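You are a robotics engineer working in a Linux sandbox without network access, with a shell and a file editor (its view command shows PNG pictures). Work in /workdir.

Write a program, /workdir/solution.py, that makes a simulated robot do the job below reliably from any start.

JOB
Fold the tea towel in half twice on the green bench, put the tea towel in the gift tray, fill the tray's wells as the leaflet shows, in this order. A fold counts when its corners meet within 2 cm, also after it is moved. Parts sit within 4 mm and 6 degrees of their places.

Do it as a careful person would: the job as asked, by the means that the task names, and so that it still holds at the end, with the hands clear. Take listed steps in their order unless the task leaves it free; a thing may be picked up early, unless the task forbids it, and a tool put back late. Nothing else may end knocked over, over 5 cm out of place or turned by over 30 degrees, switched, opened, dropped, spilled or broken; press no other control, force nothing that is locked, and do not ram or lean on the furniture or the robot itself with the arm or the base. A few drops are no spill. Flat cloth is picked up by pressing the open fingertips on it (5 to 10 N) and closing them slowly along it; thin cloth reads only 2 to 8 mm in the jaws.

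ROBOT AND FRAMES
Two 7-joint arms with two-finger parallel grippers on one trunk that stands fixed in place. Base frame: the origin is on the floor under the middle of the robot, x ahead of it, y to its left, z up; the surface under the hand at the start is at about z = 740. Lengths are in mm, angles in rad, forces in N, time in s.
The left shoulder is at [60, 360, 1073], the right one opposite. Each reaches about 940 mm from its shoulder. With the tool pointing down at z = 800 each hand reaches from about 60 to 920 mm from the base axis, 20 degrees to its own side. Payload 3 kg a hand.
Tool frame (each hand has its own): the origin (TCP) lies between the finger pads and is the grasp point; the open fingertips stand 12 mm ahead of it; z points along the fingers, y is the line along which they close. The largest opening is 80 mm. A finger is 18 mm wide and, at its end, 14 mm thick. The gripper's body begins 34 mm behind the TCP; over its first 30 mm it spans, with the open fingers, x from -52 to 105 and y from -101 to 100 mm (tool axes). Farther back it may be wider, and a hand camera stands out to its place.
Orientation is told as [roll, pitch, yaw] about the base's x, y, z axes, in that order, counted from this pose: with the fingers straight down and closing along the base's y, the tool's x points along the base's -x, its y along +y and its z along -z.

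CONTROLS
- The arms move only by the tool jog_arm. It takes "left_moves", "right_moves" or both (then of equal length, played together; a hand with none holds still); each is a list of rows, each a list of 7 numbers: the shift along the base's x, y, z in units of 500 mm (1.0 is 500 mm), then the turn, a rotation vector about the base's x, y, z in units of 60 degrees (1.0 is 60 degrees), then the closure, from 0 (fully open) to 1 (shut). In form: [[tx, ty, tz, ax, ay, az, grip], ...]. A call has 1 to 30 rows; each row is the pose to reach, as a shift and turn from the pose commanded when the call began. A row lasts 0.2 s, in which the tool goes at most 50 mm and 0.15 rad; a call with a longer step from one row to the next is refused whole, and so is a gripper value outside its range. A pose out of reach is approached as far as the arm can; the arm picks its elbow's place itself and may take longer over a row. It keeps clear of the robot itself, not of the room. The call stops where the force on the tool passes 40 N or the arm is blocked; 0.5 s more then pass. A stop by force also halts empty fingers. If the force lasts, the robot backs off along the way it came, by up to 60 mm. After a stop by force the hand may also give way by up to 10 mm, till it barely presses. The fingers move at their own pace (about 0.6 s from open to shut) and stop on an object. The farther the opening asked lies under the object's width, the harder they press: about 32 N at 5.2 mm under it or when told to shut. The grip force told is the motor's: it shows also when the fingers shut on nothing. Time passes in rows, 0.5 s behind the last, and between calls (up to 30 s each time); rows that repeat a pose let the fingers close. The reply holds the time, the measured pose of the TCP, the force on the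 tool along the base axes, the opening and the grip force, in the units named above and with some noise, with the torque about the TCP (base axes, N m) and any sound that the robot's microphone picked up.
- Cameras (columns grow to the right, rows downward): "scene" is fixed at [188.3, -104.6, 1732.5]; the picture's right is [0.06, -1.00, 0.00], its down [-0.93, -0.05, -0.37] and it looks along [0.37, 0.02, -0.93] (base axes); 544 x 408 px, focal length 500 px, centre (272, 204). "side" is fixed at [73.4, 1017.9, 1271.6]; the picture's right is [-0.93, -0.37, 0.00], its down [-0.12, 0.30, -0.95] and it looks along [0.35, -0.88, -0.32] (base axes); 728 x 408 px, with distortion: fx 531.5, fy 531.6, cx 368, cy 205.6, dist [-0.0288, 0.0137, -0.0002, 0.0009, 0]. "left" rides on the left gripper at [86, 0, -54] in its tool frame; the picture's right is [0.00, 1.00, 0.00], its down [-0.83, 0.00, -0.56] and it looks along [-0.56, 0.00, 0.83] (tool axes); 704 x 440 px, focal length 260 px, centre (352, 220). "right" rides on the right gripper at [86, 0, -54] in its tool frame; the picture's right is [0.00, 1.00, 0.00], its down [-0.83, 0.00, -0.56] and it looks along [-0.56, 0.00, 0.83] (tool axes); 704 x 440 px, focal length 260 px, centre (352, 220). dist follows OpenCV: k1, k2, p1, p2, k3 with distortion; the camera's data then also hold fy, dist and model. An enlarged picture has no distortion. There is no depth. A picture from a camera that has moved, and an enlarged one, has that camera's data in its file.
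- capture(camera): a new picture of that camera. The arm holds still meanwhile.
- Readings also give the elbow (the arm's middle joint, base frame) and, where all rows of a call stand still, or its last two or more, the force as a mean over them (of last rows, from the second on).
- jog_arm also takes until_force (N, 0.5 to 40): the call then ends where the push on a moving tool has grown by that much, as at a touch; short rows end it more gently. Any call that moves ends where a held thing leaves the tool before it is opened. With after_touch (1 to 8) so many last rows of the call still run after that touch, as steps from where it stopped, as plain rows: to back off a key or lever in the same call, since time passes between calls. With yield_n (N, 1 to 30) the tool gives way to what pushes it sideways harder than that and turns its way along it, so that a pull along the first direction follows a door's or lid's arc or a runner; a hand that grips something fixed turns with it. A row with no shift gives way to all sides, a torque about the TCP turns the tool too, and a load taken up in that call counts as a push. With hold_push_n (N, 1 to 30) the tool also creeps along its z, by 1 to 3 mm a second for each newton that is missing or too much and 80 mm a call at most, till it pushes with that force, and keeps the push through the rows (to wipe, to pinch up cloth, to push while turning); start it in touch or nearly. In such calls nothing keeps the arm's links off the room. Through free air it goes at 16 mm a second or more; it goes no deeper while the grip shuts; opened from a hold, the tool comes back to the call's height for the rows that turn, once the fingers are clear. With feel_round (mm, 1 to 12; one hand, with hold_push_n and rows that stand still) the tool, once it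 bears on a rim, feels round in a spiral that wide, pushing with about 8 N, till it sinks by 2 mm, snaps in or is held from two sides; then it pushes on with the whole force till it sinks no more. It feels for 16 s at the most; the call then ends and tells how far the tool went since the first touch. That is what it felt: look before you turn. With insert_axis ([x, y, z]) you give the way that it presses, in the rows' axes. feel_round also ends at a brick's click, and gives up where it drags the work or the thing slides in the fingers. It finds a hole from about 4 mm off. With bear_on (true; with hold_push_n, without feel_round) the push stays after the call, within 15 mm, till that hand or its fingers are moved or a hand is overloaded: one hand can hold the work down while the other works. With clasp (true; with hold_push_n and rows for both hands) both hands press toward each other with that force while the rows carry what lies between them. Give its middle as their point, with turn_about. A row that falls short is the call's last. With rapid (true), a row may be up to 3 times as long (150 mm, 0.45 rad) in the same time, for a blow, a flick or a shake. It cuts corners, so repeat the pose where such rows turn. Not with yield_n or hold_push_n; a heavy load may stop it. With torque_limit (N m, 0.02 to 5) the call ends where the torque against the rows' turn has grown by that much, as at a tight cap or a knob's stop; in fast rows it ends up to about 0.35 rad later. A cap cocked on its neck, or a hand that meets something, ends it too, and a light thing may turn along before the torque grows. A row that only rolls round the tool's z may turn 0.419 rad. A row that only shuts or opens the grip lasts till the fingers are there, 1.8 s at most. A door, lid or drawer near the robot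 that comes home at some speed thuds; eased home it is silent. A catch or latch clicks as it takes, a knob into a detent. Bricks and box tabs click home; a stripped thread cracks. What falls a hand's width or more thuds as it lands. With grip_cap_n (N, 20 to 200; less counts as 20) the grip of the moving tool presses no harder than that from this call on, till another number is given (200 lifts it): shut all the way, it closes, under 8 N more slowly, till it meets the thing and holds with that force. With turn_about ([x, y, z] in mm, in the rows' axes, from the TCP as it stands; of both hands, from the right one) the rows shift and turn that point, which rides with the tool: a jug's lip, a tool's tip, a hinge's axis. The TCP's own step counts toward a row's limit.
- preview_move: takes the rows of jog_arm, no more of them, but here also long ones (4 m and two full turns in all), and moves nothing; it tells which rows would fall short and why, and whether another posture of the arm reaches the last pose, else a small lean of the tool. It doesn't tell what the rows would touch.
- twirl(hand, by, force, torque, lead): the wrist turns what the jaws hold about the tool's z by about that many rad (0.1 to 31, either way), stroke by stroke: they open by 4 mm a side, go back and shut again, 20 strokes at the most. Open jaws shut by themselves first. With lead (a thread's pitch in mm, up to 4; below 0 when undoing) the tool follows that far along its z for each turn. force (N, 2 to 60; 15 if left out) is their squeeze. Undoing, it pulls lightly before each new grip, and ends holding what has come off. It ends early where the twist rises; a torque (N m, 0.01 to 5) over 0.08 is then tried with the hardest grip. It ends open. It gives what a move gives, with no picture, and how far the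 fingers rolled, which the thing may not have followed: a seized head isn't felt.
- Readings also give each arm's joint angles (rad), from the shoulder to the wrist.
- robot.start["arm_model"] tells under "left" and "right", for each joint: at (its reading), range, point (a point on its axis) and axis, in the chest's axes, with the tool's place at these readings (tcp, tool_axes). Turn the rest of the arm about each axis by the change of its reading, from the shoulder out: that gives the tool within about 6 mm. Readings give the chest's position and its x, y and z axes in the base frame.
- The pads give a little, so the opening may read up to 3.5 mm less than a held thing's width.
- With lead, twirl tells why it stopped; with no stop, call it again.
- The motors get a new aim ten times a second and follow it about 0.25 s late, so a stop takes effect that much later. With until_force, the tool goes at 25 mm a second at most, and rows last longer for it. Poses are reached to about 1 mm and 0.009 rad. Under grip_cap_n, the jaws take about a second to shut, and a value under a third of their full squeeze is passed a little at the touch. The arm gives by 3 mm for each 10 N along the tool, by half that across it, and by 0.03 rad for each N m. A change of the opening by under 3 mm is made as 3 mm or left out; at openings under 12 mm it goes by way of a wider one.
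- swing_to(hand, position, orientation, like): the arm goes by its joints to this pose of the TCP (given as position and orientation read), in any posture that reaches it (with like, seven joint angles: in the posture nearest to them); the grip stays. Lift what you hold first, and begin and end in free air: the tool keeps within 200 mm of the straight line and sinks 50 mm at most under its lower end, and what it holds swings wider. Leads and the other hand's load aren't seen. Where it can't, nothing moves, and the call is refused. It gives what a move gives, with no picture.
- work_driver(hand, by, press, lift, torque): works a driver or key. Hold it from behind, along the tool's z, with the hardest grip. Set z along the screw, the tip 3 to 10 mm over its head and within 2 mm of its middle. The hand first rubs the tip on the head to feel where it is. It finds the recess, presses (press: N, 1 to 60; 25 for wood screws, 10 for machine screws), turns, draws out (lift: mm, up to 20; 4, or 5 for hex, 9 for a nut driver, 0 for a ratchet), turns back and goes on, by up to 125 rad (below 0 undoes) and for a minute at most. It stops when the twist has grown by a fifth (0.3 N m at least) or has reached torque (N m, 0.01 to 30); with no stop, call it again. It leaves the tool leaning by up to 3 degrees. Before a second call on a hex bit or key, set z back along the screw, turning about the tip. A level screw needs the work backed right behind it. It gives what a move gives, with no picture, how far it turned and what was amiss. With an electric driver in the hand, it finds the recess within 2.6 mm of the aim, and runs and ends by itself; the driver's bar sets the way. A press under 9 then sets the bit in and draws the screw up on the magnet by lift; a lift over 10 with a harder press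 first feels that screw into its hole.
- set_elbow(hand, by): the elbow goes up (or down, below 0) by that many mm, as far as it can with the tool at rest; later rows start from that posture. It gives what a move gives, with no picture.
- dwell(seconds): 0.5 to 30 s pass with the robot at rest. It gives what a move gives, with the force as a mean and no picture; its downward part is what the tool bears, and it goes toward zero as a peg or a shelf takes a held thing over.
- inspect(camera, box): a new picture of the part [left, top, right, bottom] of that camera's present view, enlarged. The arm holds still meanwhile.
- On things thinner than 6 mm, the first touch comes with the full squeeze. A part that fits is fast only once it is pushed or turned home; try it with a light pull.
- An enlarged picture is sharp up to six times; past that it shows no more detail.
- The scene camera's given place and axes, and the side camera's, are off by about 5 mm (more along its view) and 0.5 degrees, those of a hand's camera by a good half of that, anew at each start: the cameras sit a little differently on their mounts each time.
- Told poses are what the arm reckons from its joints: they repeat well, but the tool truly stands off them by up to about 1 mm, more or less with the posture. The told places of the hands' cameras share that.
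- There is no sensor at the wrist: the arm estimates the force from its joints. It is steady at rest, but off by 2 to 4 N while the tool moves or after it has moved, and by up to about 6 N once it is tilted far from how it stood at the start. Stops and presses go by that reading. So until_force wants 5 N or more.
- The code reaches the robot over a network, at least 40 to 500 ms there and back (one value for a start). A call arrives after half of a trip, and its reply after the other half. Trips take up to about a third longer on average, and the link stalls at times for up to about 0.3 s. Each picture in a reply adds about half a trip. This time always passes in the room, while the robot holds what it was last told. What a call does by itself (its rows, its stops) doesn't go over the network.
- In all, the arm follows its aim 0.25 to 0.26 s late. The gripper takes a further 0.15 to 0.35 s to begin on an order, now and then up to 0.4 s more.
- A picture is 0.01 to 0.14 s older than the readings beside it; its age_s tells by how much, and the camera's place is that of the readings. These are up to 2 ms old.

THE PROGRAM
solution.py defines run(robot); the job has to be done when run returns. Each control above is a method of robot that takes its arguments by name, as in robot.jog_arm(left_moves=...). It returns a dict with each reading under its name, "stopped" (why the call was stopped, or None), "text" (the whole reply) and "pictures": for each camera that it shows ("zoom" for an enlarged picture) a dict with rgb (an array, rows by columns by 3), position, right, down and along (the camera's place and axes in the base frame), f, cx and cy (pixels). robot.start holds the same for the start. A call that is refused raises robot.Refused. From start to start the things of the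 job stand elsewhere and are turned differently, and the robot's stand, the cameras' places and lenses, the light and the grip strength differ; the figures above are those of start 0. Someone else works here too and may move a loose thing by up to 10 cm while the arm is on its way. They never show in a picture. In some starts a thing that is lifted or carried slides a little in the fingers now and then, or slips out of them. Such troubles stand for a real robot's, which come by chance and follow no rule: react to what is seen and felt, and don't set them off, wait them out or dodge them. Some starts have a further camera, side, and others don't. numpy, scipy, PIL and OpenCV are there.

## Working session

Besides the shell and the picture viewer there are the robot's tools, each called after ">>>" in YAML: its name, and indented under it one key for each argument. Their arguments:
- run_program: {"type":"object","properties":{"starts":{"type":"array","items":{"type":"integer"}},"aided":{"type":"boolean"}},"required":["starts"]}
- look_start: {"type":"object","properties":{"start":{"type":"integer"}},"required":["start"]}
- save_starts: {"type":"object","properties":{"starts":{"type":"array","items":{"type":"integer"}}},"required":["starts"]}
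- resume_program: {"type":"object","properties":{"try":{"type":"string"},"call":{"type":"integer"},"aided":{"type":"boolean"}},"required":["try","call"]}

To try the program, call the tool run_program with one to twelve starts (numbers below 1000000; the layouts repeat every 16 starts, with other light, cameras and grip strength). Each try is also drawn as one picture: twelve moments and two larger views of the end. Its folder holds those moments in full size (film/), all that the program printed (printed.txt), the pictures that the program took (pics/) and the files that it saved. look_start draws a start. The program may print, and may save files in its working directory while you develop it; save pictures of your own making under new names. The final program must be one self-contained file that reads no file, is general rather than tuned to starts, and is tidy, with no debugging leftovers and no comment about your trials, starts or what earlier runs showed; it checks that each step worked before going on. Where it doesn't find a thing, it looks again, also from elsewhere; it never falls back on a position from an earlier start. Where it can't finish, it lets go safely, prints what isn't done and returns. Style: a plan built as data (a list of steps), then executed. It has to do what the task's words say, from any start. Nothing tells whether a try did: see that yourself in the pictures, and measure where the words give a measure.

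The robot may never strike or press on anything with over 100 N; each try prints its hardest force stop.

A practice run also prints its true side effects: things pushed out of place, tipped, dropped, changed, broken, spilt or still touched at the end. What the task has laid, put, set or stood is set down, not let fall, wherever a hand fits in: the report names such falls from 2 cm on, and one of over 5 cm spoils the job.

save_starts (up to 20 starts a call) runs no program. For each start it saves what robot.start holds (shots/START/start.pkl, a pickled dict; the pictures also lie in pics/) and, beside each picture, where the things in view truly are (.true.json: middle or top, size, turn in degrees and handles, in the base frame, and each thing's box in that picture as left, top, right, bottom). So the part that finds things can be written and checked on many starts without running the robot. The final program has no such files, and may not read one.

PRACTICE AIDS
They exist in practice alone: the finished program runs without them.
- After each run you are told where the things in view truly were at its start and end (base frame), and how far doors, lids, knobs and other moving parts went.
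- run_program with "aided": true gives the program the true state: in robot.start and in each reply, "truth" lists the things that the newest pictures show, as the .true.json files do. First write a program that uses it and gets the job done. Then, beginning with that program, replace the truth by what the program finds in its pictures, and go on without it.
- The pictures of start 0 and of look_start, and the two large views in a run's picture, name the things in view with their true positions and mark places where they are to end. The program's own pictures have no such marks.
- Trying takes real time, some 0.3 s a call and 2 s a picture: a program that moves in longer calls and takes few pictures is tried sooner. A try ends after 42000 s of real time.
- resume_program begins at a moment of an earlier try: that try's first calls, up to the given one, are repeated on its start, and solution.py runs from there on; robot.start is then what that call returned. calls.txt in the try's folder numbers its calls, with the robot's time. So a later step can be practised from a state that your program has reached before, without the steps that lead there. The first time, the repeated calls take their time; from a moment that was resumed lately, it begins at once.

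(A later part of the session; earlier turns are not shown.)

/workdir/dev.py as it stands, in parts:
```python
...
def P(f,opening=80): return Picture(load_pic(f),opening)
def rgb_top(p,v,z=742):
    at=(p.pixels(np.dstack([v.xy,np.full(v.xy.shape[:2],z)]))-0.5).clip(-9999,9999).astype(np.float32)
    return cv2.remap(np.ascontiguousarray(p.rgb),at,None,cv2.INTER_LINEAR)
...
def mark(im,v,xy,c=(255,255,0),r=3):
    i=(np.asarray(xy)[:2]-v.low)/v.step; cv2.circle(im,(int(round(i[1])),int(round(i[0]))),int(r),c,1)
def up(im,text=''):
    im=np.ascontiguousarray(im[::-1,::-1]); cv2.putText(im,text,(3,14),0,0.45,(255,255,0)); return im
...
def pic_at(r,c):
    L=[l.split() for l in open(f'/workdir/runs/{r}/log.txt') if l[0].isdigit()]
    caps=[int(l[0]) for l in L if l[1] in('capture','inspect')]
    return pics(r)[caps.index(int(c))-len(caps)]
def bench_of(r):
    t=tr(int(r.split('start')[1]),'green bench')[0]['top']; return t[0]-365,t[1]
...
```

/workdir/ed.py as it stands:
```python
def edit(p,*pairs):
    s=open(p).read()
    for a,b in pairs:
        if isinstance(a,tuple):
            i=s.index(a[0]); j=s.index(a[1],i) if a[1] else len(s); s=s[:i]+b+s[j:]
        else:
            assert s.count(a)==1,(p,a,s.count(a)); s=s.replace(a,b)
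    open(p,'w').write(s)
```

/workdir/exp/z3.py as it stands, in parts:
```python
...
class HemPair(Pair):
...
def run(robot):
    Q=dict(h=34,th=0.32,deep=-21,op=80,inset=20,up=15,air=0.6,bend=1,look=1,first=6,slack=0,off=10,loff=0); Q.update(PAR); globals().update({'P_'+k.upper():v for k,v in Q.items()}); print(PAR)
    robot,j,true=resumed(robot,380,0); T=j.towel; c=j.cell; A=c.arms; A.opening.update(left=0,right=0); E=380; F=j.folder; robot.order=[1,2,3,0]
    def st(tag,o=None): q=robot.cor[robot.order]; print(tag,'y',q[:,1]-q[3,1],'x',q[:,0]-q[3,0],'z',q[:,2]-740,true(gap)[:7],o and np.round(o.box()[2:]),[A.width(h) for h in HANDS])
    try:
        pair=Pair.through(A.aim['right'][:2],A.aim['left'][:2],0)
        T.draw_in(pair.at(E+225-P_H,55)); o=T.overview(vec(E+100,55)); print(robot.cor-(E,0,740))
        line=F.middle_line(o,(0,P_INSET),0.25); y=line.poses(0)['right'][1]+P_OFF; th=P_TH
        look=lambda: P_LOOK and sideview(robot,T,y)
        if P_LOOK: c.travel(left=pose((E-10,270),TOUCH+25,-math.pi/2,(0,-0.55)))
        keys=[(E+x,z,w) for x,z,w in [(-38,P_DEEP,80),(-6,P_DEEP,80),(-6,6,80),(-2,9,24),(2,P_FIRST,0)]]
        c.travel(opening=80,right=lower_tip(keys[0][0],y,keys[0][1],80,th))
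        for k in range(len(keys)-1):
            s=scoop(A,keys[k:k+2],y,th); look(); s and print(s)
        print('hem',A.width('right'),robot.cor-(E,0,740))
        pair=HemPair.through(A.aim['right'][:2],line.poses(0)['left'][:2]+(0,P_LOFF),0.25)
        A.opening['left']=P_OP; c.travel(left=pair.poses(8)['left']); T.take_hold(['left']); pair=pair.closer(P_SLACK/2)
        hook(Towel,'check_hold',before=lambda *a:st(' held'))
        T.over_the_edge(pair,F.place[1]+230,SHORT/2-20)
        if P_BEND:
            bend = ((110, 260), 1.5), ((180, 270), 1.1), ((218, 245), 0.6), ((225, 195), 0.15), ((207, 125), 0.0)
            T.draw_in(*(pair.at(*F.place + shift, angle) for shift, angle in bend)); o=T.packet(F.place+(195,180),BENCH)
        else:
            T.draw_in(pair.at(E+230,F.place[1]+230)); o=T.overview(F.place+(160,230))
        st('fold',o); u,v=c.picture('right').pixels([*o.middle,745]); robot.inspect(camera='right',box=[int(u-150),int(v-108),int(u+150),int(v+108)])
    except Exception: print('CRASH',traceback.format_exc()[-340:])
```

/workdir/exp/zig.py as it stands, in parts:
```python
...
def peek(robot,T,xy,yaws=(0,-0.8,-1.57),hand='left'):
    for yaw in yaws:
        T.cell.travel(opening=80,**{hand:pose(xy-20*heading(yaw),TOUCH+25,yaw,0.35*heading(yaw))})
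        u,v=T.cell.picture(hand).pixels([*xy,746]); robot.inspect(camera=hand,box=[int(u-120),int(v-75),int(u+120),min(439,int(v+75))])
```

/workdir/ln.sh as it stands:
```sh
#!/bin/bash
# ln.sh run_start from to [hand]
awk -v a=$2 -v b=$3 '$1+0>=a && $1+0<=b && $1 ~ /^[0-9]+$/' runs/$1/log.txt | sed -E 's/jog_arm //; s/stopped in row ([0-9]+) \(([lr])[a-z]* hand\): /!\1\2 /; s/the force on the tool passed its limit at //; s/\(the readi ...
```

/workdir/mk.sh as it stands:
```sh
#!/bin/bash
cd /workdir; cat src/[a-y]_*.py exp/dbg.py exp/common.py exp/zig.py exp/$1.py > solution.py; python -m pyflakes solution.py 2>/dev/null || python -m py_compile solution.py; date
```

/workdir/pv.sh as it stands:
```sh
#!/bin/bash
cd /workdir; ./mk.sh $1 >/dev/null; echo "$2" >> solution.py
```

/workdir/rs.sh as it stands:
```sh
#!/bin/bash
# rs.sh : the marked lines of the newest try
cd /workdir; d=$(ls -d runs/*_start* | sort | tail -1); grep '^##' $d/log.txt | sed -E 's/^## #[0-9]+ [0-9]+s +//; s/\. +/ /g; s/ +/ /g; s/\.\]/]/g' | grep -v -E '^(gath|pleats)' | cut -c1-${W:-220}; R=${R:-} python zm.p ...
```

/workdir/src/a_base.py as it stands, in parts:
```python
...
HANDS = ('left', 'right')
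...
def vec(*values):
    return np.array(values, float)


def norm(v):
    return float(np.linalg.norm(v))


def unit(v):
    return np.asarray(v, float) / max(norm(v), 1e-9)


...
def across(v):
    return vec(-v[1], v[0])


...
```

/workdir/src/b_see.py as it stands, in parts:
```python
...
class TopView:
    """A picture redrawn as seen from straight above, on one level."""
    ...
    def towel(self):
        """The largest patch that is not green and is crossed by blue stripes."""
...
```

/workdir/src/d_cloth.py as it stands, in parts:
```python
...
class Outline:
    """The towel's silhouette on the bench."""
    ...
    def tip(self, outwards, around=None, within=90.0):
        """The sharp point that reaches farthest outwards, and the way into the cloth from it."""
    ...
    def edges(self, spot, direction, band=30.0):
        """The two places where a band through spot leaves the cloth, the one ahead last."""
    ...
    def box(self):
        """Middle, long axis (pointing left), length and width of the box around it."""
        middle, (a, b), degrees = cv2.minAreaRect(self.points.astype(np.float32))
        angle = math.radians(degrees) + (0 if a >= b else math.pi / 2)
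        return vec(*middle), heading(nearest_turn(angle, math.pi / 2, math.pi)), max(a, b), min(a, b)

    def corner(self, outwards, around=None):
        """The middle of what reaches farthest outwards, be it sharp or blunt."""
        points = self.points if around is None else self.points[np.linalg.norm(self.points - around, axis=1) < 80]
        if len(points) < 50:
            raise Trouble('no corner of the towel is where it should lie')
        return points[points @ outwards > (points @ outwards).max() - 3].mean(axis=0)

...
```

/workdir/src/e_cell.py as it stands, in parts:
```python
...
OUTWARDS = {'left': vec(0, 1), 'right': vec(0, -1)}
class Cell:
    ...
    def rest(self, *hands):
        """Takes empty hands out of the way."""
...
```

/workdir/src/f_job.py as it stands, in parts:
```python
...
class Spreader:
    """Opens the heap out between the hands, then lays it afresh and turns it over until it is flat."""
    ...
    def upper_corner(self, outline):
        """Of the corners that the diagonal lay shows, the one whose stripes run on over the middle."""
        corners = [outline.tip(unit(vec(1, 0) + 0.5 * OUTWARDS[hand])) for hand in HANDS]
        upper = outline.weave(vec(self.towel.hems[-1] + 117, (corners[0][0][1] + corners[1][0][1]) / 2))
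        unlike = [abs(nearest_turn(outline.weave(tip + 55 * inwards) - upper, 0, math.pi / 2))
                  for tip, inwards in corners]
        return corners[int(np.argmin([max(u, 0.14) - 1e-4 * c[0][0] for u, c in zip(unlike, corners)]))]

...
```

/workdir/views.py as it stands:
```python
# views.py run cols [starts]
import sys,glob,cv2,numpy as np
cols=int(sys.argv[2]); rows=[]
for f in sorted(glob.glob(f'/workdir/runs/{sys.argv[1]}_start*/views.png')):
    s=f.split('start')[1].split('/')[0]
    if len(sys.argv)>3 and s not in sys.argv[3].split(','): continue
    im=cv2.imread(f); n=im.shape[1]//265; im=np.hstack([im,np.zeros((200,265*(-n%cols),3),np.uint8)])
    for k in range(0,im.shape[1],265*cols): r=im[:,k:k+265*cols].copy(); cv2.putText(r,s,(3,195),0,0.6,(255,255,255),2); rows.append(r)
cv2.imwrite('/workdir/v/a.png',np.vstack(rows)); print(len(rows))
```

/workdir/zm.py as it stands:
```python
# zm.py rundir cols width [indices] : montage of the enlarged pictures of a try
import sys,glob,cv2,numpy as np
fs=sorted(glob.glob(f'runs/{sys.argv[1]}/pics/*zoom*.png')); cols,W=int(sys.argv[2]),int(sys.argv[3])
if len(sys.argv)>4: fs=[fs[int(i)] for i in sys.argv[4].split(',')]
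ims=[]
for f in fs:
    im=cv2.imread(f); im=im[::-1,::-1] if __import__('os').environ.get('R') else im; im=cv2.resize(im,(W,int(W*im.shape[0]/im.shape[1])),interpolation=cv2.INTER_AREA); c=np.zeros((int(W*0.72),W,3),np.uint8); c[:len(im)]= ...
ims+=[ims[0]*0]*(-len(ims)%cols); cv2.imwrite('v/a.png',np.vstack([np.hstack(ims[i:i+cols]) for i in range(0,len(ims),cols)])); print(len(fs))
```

>>> resume_program:
  try: "081_start56"
  call: 244
  aided: true

```text
start 56: the program ran to its end; ended at 666 s after 28 calls; force stops 0; side effects: none; picture: runs/124_start56/film.png
truly, at the start (base frame, mm): tea towel middle [589.0, 253.0, 759.0], its own corners [[551.0, 177.0, 741.0], [627.0, 156.0, 741.0], [574.0, 331.0, 741.0], [508.0, 360.0, 741.0]], 26% lying open; green bench top [745.0, 0.0, 740.0], turned 90.0 degrees; gift tray top [550.0, -243.0, 744.0], turned 90.0 degrees; copper cup middle [661.0, -60.0, 770.0], turned 137.0 degrees; copper cup middle [758.0, -225.0, 770.0], turned -139.0 degrees; tea tin middle [805.0, -10.0, 775.0], turned 116.0 degrees; pocket flask middle [778.0, -418.0, 820.0], turned 134.0 degrees; gift tray middle [550.0, -280.0, 757.0], turned -90.0 degrees; gift leaflet middle [988.0, -21.0, 873.0], turned -88.0 degrees
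truly, at the end (base frame, mm): tea towel middle [570.0, 31.0, 744.0], its own corners [[454.0, 95.0, 746.0], [451.0, 87.0, 741.0], [451.0, 89.0, 742.0], [457.0, 104.0, 741.0]], 26% lying open; green bench top [745.0, 0.0, 740.0], turned 90.0 degrees; gift tray top [550.0, -243.0, 744.0], turned 90.0 degrees; copper cup middle [560.0, -566.0, 770.0], turned 139.0 degrees; copper cup middle [758.0, -225.0, 770.0], turned -139.0 degrees; tea tin middle [650.0, -567.0, 775.0], turned 118.0 degrees; pocket flask middle [440.0, -567.0, 820.0], turned 133.0 degrees; gift tray middle [550.0, -280.0, 757.0], turned -90.0 degrees; gift leaflet middle [988.0, -21.0, 873.0], turned -88.0 degrees
{'look': 0, 'first': 8}
```

```bash
cd /workdir; ./rs.sh; ./pv.sh z3 "PAR=dict(look=0,first=8,op=44,inset=11,up=5)"
```

```text
[[ -22 215 2] [ -19 -102 16] [ -21 -109 0] [ -21 216 -4]]
hem 2.7 [[ -28 212 3] [ -25 -98 15] [ -27 -104 -2] [ -25 211 -9]]
held y [13 9 12 0] x [27 9 12 0] z [64 58 74 87] GAP 38 None [5.3, 2.7]
held y [-10 -8 8 0] x [-2 -2 4 0] z [1 2 1 5] GAP 19 None [5.3, 2.7]
fold y [-8 -6 9 0] x [-3 -3 3 0] z [1 2 1 6] GAP 18 [238 170] [80.2, 79.8]
22:51:14
```

>>> resume_program:
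  try: "081_start56"
  call: 244
  aided: true

```text
start 56: the program ran to its end; ended at 683 s after 36 calls; force stops 0; side effects: none; picture: runs/125_start56/film.png
truly, at the start (base frame, mm): tea towel middle [589.0, 253.0, 759.0], its own corners [[551.0, 177.0, 741.0], [627.0, 156.0, 741.0], [574.0, 331.0, 741.0], [508.0, 360.0, 741.0]], 26% lying open; green bench top [745.0, 0.0, 740.0], turned 90.0 degrees; gift tray top [550.0, -243.0, 744.0], turned 90.0 degrees; copper cup middle [661.0, -60.0, 770.0], turned 137.0 degrees; copper cup middle [758.0, -225.0, 770.0], turned -139.0 degrees; tea tin middle [805.0, -10.0, 775.0], turned 116.0 degrees; pocket flask middle [778.0, -418.0, 820.0], turned 134.0 degrees; gift tray middle [550.0, -280.0, 757.0], turned -90.0 degrees; gift leaflet middle [988.0, -21.0, 873.0], turned -88.0 degrees
truly, at the end (base frame, mm): tea towel middle [564.0, 40.0, 744.0], its own corners [[421.0, 114.0, 742.0], [476.0, 77.0, 741.0], [475.0, 79.0, 742.0], [424.0, 120.0, 741.0]], 33% lying open; green bench top [745.0, 0.0, 740.0], turned 90.0 degrees; gift tray top [550.0, -243.0, 744.0], turned 90.0 degrees; copper cup middle [560.0, -566.0, 770.0], turned 139.0 degrees; copper cup middle [758.0, -225.0, 770.0], turned -139.0 degrees; tea tin middle [650.0, -567.0, 775.0], turned 118.0 degrees; pocket flask middle [440.0, -567.0, 820.0], turned 133.0 degrees; gift tray middle [550.0, -280.0, 757.0], turned -90.0 degrees; gift leaflet middle [988.0, -21.0, 873.0], turned -88.0 degrees
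{'look': 0, 'first': 8, 'op': 44, 'inset': 11, 'up': 5}
```

```bash
cd /workdir; ./rs.sh; python zm.py '12[45]_start56' 2 500
```

```text
[[ -22 215 2] [ -19 -102 16] [ -21 -109 0] [ -21 216 -4]]
hem 2.7 [[ -29 210 2] [ -25 -99 16] [ -28 -105 -1] [ -25 210 -10]]
held y [67 60 40 0] x [14 -3 12 0] z [50 43 73 88] GAP 78 None [3.0, 2.7]
held y [-33 -32 5 0] x [55 54 2 0] z [1 2 1 2] GAP 65 None [3.0, 2.7]
fold y [-37 -35 6 0] x [55 54 3 0] z [1 2 1 2] GAP 67 [264 219] [80.2, 79.8]
22:57:45
2
```

View /workdir/v/a.png

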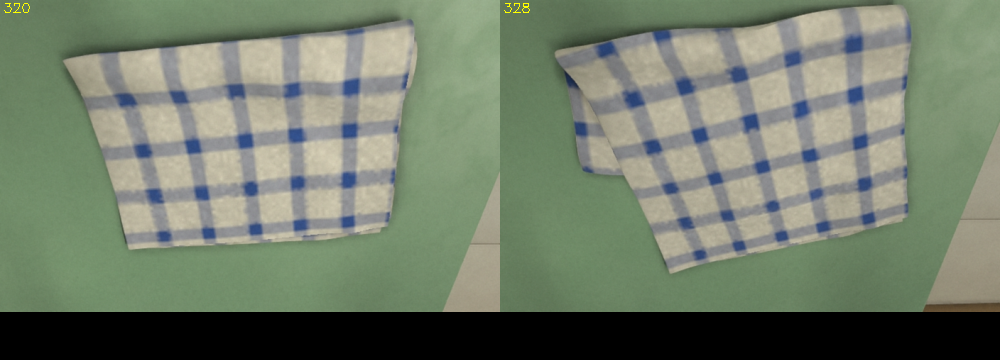

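```bash
cd /workdir; python - <<'E'
from ed import edit
edit('exp/z3.py',("        st('fold',o); u,v","        m,ax,L,W=o.box(); ax=ax*np.sign(ax[0]); ln=lambda p,d:round(norm(np.subtract(*o.edges(p,d,20)))); print('w',ln(m-85*ax,across(ax)),ln(m+85*ax,across(ax)))\n        st('fold',o); u,v"),
("    except Exception","        if P_PEEK: peek(robot,T,o.corner(unit(vec(1,1))),(-1.57,)); peek(robot,T,o.corner(unit(vec(-1,1))),(-0.8,)); c.rest('left'); peek(robot,T,o.corner(unit(vec(-1,-1))),(0.2,),'right')\n    except Exception"),("loff=0)","loff=0,peek=1)"))
E
./pv.sh z3 "PAR=dict(look=0,first=8,off=17)"
```

```text
(no output)
```

>>> resume_program:
  try: "081_start56"
  call: 244
  aided: true

```text
start 56: the program ran to its end; ended at 686 s after 38 calls; force stops 0; side effects: none; picture: runs/126_start56/film.png
truly, at the start (base frame, mm): tea towel middle [589.0, 253.0, 759.0], its own corners [[551.0, 177.0, 741.0], [627.0, 156.0, 741.0], [574.0, 331.0, 741.0], [508.0, 360.0, 741.0]], 26% lying open; green bench top [745.0, 0.0, 740.0], turned 90.0 degrees; gift tray top [550.0, -243.0, 744.0], turned 90.0 degrees; copper cup middle [661.0, -60.0, 770.0], turned 137.0 degrees; copper cup middle [758.0, -225.0, 770.0], turned -139.0 degrees; tea tin middle [805.0, -10.0, 775.0], turned 116.0 degrees; pocket flask middle [778.0, -418.0, 820.0], turned 134.0 degrees; gift tray middle [550.0, -280.0, 757.0], turned -90.0 degrees; gift leaflet middle [988.0, -21.0, 873.0], turned -88.0 degrees
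truly, at the end (base frame, mm): tea towel middle [574.0, 29.0, 744.0], its own corners [[453.0, 91.0, 747.0], [464.0, 98.0, 741.0], [464.0, 102.0, 745.0], [456.0, 97.0, 743.0]], 26% lying open; green bench top [745.0, 0.0, 740.0], turned 90.0 degrees; gift tray top [550.0, -243.0, 744.0], turned 90.0 degrees; copper cup middle [560.0, -566.0, 770.0], turned 139.0 degrees; copper cup middle [758.0, -225.0, 770.0], turned -139.0 degrees; tea tin middle [650.0, -567.0, 775.0], turned 118.0 degrees; pocket flask middle [440.0, -567.0, 820.0], turned 133.0 degrees; gift tray middle [550.0, -280.0, 757.0], turned -90.0 degrees
{'look': 0, 'first': 8, 'off': 17}
```

```bash
cd /workdir; R=1 ./rs.sh 4 390
```

```text
[[ -22 215 2] [ -19 -102 16] [ -21 -109 0] [ -21 216 -4]]
hem 2.7 [[ -30 208 4] [ -24 -100 15] [ -26 -106 -3] [ -25 208 -10]]
held y [25 18 18 0] x [33 19 16 0] z [52 47 85 98] GAP 62 None [3.4, 2.7]
held y [3 7 2 0] x [12 12 4 0] z [1 5 3 8] GAP 14 None [3.4, 2.7]
w 169 162
fold y [ 7 11 6 0] x [11 11 3 0] z [1 5 3 7] GAP 16 [242 170] [79.4, 79.8]
23:03:08
```

View /workdir/v/a.png

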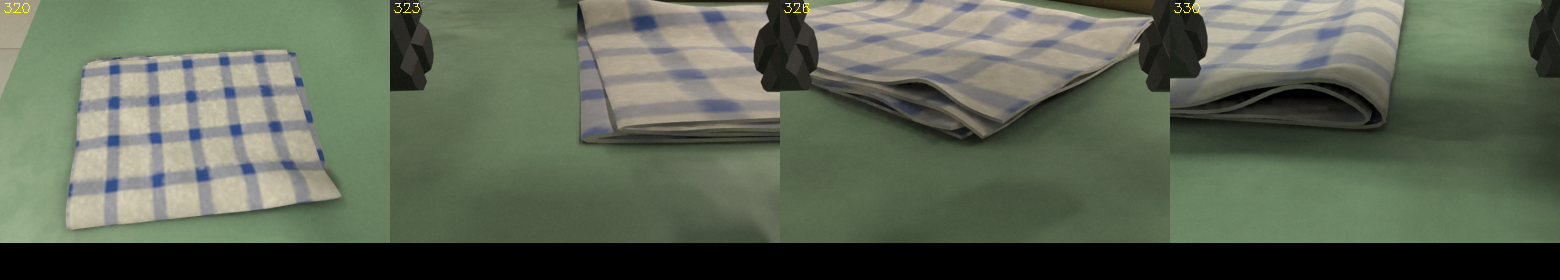

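```bash
cd /workdir; f() { W=260 ./ln.sh 120_start$1 $2 $3 | sed -E 's/ F\[[^]]*\]//g'; }; f 74 172 175; f 79 192 194; f 78 300 307; f 82 197 199; f 84 182 184; f 76 273 277;  python views.py 120 7 84
```

```text
172 take_tips>pinch>take_hold t=370  | l [542 432 773] w3.2 J-1.0,0.6,0.7,-1.0,0.6 | r [347 103 761] w13.0 J0.9,0.6,0.1,-0.2,-0.4
173 turn_open>stretch_and_lay>lift t=374  | l [330 512 1072] w3.2 J-2.7,1.1,2.4,-0.7,1.7 | r [329 143 1071] w13.0 J0.8,0.1,0.3,-0.0,-0.5
174 open_out>turn_open>stretch_and_lay t=376 !5l touch| l [330 547 1072] w3.0 J-2.7,1.1,2.3,-0.8,1.7 | r [329 144 1071] w13.0 J0.8,0.1,0.3,-0.0,-0.5
175 open_out>turn_open>stretch_and_lay t=379  | l [305 531 889] w3.0 J-2.6,1.1,1.7,-1.2,1.8 | r [309 144 881] w13.0 J0.8,0.3,0.3,-0.1,-0.4 REACH left hand out of reach, approached as far as the arm can: row 11 (row 11: the arm would meet
192 turn_open>stretch_and_lay>lift t=427  | l [331 473 1072] w3.9 J-2.6,1.2,2.4,-0.7,-1.3 | r [329 116 1068] w1.8 J0.3,0.0,0.8,-0.0,-0.5
193 open_out>turn_open>stretch_and_lay t=429 !4l touch| l [331 494 1072] w3.9 J-2.5,1.3,2.3,-0.8,-1.3 | r [328 117 1068] w1.8 J0.3,0.0,0.8,-0.0,-0.5
194 open_out>turn_open>stretch_and_lay t=432  | l [357 479 891] w3.9 J-2.4,0.9,1.8,-1.1,-1.2 | r [359 116 877] w1.8 J0.4,0.4,0.6,-0.4,-0.3 REACH left hand out of reach, approached as far as the arm can: row 10 (row 10: the arm would meet th
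300 capture put_in_tray>packet>outline
301 put_in_tray>come_down>travel t=776  | l [518 190 952] w59.8 J-0.1,-0.1,0.5,0.4,-0.9 | r [655 16 950] w60.0 J0.6,0.6,-0.1,0.4,-1.9
302 put_in_tray>come_down>follow t=779  | l [499 104 760] w59.8 J0.5,0.5,-0.1,-1.0,1.5 | r [674 104 759] w59.8 J0.6,1.1,0.0,0.2,-2.6
303 put_in_tray>put_in_tray t=780  | l [499 104 815] w79.8 J0.4,0.4,0.1,-0.9,1.3 | r [674 104 759] w60.0 J0.6,1.1,0.0,0.2,-2.6 REACH left hand out of reach, approached as far as the arm can: row 2 (row 2: the arm would meet the other arm; s
304 pleat>press>touch_down t=783 !8r touch| l [499 104 814] w79.8 J0.4,0.4,0.1,-0.9,1.3 | r [673 104 759] w59.7 J0.6,1.1,0.0,0.1,-2.6
305 take_hold>pleat>press t=791  | l [499 104 814] w79.8 J0.4,0.4,0.1,-0.9,1.3 | r [675 104 755] w4.8 J0.6,1.1,0.0,0.1,-2.6
306 put_in_tray>put_in_tray>take_hold t=794  | l [499 104 814] w79.8 J0.4,0.4,0.1,-0.9,1.3 | r [673 104 836] w4.6 J0.6,1.0,0.1,0.1,-2.6
307 put_in_tray>put_in_tray t=795  | l [514 102 816] w79.8 J0.4,0.4,0.1,-0.8,1.2 | r [673 104 836] w4.6 J0.6,1.0,0.1,0.1,-2.6 REACH left hand out of reach, approached as far as the arm can: row 2 (row 2: the arm would meet the other arm; sh
197 take_tips>pinch>take_hold t=553  | l [672 296 773] w3.0 J-0.5,0.8,0.6,-0.7,-2.4 | r [481 -23 762] w3.5 J-0.1,0.7,0.7,-0.9,-0.3
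198 turn_open>stretch_and_lay>lift t=557  | l [423 374 1070] w3.0 J-0.7,-0.7,0.6,0.4,-2.0 | r [423 17 1071] w3.2 J-1.0,0.3,1.9,-0.3,-0.6
199 open_out>turn_open>stretch_and_lay t=560 !6r the held thing left the tool| l [423 424 1070] w3.0 J-0.8,-0.7,0.6,0.4,-2.1 | r [423 17 1071] w0.0 J-1.0,0.3,1.9,-0.3,-0.6
182 take_tips>pinch>take_hold t=432  | l [484 448 775] w4.6 J-0.2,0.4,0.0,-0.0,0.0 | r [326 113 762] w3.5 J1.0,0.6,0.0,-0.0,-0.5
183 turn_open>stretch_and_lay>lift t=436  | l [329 509 1073] w3.2 J-0.6,-0.8,0.1,0.0,1.0 | r [328 152 1071] w3.0 J1.0,0.1,0.1,-0.0,-0.5
184 open_out>turn_open>stretch_and_lay t=439 !7r the held thing left the tool| l [330 565 1073] w3.2 J-0.6,-0.7,-0.0,-0.0,0.9 | r [329 152 1071] w0.0 J1.0,0.1,0.1,-0.0,-0.5
273 put_in_tray>put_in_tray>clasp t=631  | l [401 -14 761] w3.6 J0.6,0.5,0.2,-1.2,1.8 | r [572 -22 835] w7.3 J0.3,0.6,0.3,-0.1,-2.5
274 put_in_tray>put_in_tray>follow t=635  | l [365 -275 781] w3.4 J0.9,1.0,0.4,-0.8,1.6 | r [540 -277 780] w7.3 J-0.2,0.5,0.3,0.1,-3.1
275 put_in_tray>put_in_tray>set_jaws t=637  | l [365 -275 781] w40.3 J0.9,1.0,0.4,-0.7,1.6 | r [540 -277 780] w40.3 J-0.2,0.5,0.3,0.1,-3.1
276 put_in_tray>put_in_tray>follow t=638  | l [364 -285 862] w40.3 J0.8,0.8,0.5,-0.8,1.6 | r [539 -287 860] w40.3 J-0.2,0.3,0.3,-0.1,-2.9
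277 put_in_tray>put_in_tray>part t=641  | l [349 -111 1002] w80.0 J0.1,0.2,0.9,-0.2,0.2 | r [554 -371 1000] w80.0 J-0.2,-0.1,0.2,0.0,-2.3
2
```

View /workdir/v/a.png

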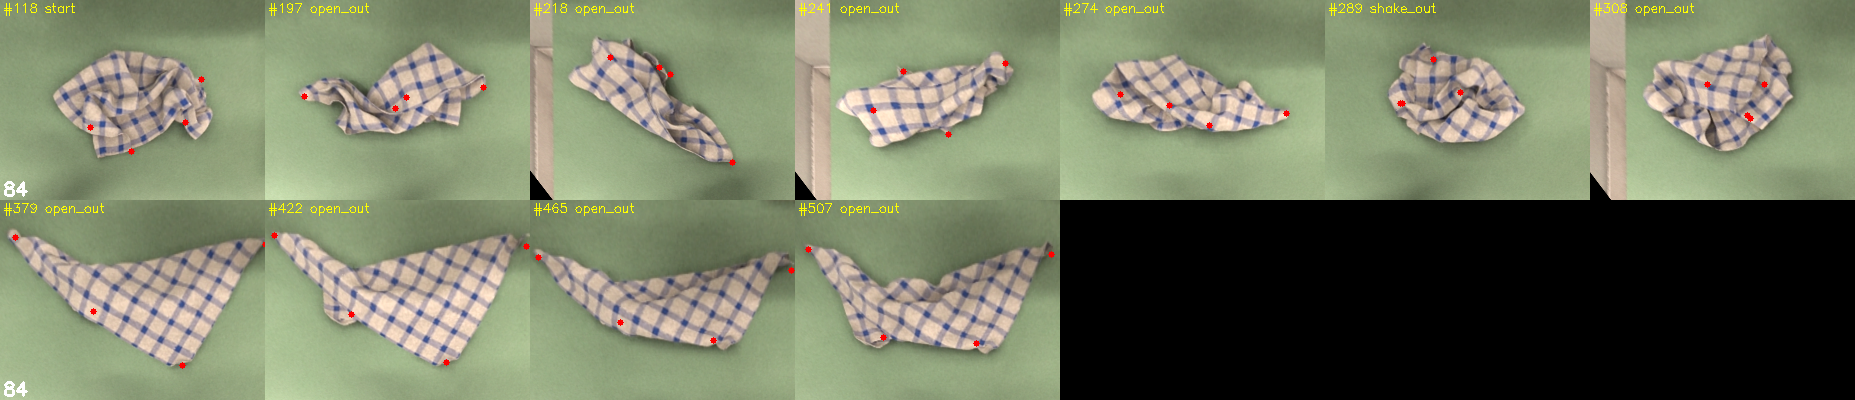

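```bash
cd /workdir; cat dev.py; grep -n 'capture' runs/120_start84/log.txt | awk '{print NR, $0}' | tail -22 | cut -c1-90; ls runs/120_start84/pics/*.png | tail -22 | xargs -n1 basename | tr '\n' ' '
```

```text
import glob,re,os,sys,json
from common import load_pic, sheet, truth
import numpy as np, cv2
for f in sorted(glob.glob('/workdir/src/[a-y]_*.py')): exec(compile(open(f).read(),f,'exec'))
def pics(run,name=''):
    return [f for f in sorted(glob.glob(f'/workdir/runs/{run}/pics/*.png')) if name in os.path.basename(f)]
def P(f,opening=80): return Picture(load_pic(f),opening)
def rgb_top(p,v,z=742):
    at=(p.pixels(np.dstack([v.xy,np.full(v.xy.shape[:2],z)]))-0.5).clip(-9999,9999).astype(np.float32)
    return cv2.remap(np.ascontiguousarray(p.rgb),at,None,cv2.INTER_LINEAR)
def outline(im,m,c=(255,0,0)):
    im=np.ascontiguousarray(im); cs,_=cv2.findContours(m.astype(np.uint8),cv2.RETR_LIST,cv2.CHAIN_APPROX_NONE); cv2.drawContours(im,cs,-1,c,1); return im
def mark(im,v,xy,c=(255,255,0),r=3):
    i=(np.asarray(xy)[:2]-v.low)/v.step; cv2.circle(im,(int(round(i[1])),int(round(i[0]))),int(r),c,1)
def up(im,text=''):
    im=np.ascontiguousarray(im[::-1,::-1]); cv2.putText(im,text,(3,14),0,0.45,(255,255,0)); return im
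def tr(s,name): return [t for t in truth(s%16) if t['name']==name]
def pic_at(r,c):
    L=[l.split() for l in open(f'/workdir/runs/{r}/log.txt') if l[0].isdigit()]
    caps=[int(l[0]) for l in L if l[1] in('capture','inspect')]
    return pics(r)[caps.index(int(c))-len(caps)]
def bench_of(r):
    t=tr(int(r.split('start')[1]),'green bench')[0]['top']; return t[0]-365,t[1]
def dpics(s,run='028'):
    return [f for f in sorted(glob.glob(f'/workdir/data/{run}_start{s}/pics/*.png')) if not os.path.basename(f).startswith('000')]
DS=[1,2,3,5,7,8,10,11,12,14]
67 491:350 capture take_tips>close_look>outline
68 512:362 capture open_out>overview>outline
69 514:364 capture take_tips>close_look>outline
70 537:379 capture find>overview>outline
71 541:382 capture take_tips>close_look>outline
72 554:391 capture open_out>draw_diagonal>outline
73 556:393 capture take_tips>close_look>outline
74 577:405 capture open_out>overview>outline
75 579:407 capture take_tips>close_look>outline
76 602:422 capture find>overview>outline
77 606:425 capture take_tips>close_look>outline
78 619:434 capture open_out>draw_diagonal>outline
79 621:436 capture take_tips>close_look>outline
80 644:448 capture open_out>overview>outline
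81 646:450 capture take_tips>close_look>outline
82 669:465 capture find>overview>outline
83 673:468 capture take_tips>close_look>outline
84 686:477 capture open_out>draw_diagonal>outline
85 688:479 capture take_tips>close_look>outline
86 706:490 capture open_out>overview>outline
87 708:492 capture take_tips>close_look>outline
88 731:507 capture find>overview>outline
403_right.png 415_left.png 417_left.png 433_right.png 436_left.png 446_right.png 448_right.png 460_left.png 462_left.png 478_right.png 481_left.png 491_right.png 493_right.png 505_left.png 507_left.png 523_right.png 526_left.png 535_right.png 537_right.png 549_left.png 551_left.png 566_right.png 
```

```bash
cd /workdir; cat > uc.py <<'E'
from dev import *
ims=[]
for r,cs in [('120_start84',[362,405,448,490]),('120_start82',None),('120_start81',None),('120_start73',None)]:
    near,by=bench_of(r)
    cs=cs or [int(l.split()[0]) for l in open(f'runs/{r}/log.txt') if 'capture open_out>overview' in l][-4:]
    for c in cs:
        p=P(pic_at(r,c)); o=Outline(TopView(p,(near-20,by-640),(near+428,by+660),742,1.5))
        s=Spreader.__new__(Spreader); s.towel=type('T',(),{})(); s.towel.hems={-1:max(near+np.interp(near,[330,430],[45,35]),305)}
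        im=rgb_top(p,o.view).copy()
        for h in HANDS: mark(im,o.view,o.tip(unit(vec(1,0)+0.5*OUTWARDS[h]))[0],(255,0,0),5)
        mark(im,o.view,s.upper_corner(o)[0],(255,255,0),9); j=int((o.middle[1]-o.view.low[1])/1.5)
        ims.append(up(np.pad(im,((0,0),(200,200),(0,0)))[:298,j:j+400],f'{r[-2:]} {c}'))
ims+=[ims[0]*0]*(-len(ims)%4); cv2.imwrite('v/a.png',cv2.resize(np.vstack([np.hstack(ims[i:i+4]) for i in range(0,len(ims),4)])[...,::-1],None,fx=0.75,fy=0.75,interpolation=cv2.INTER_AREA))
E
python uc.py
```

```text
(no output)
```

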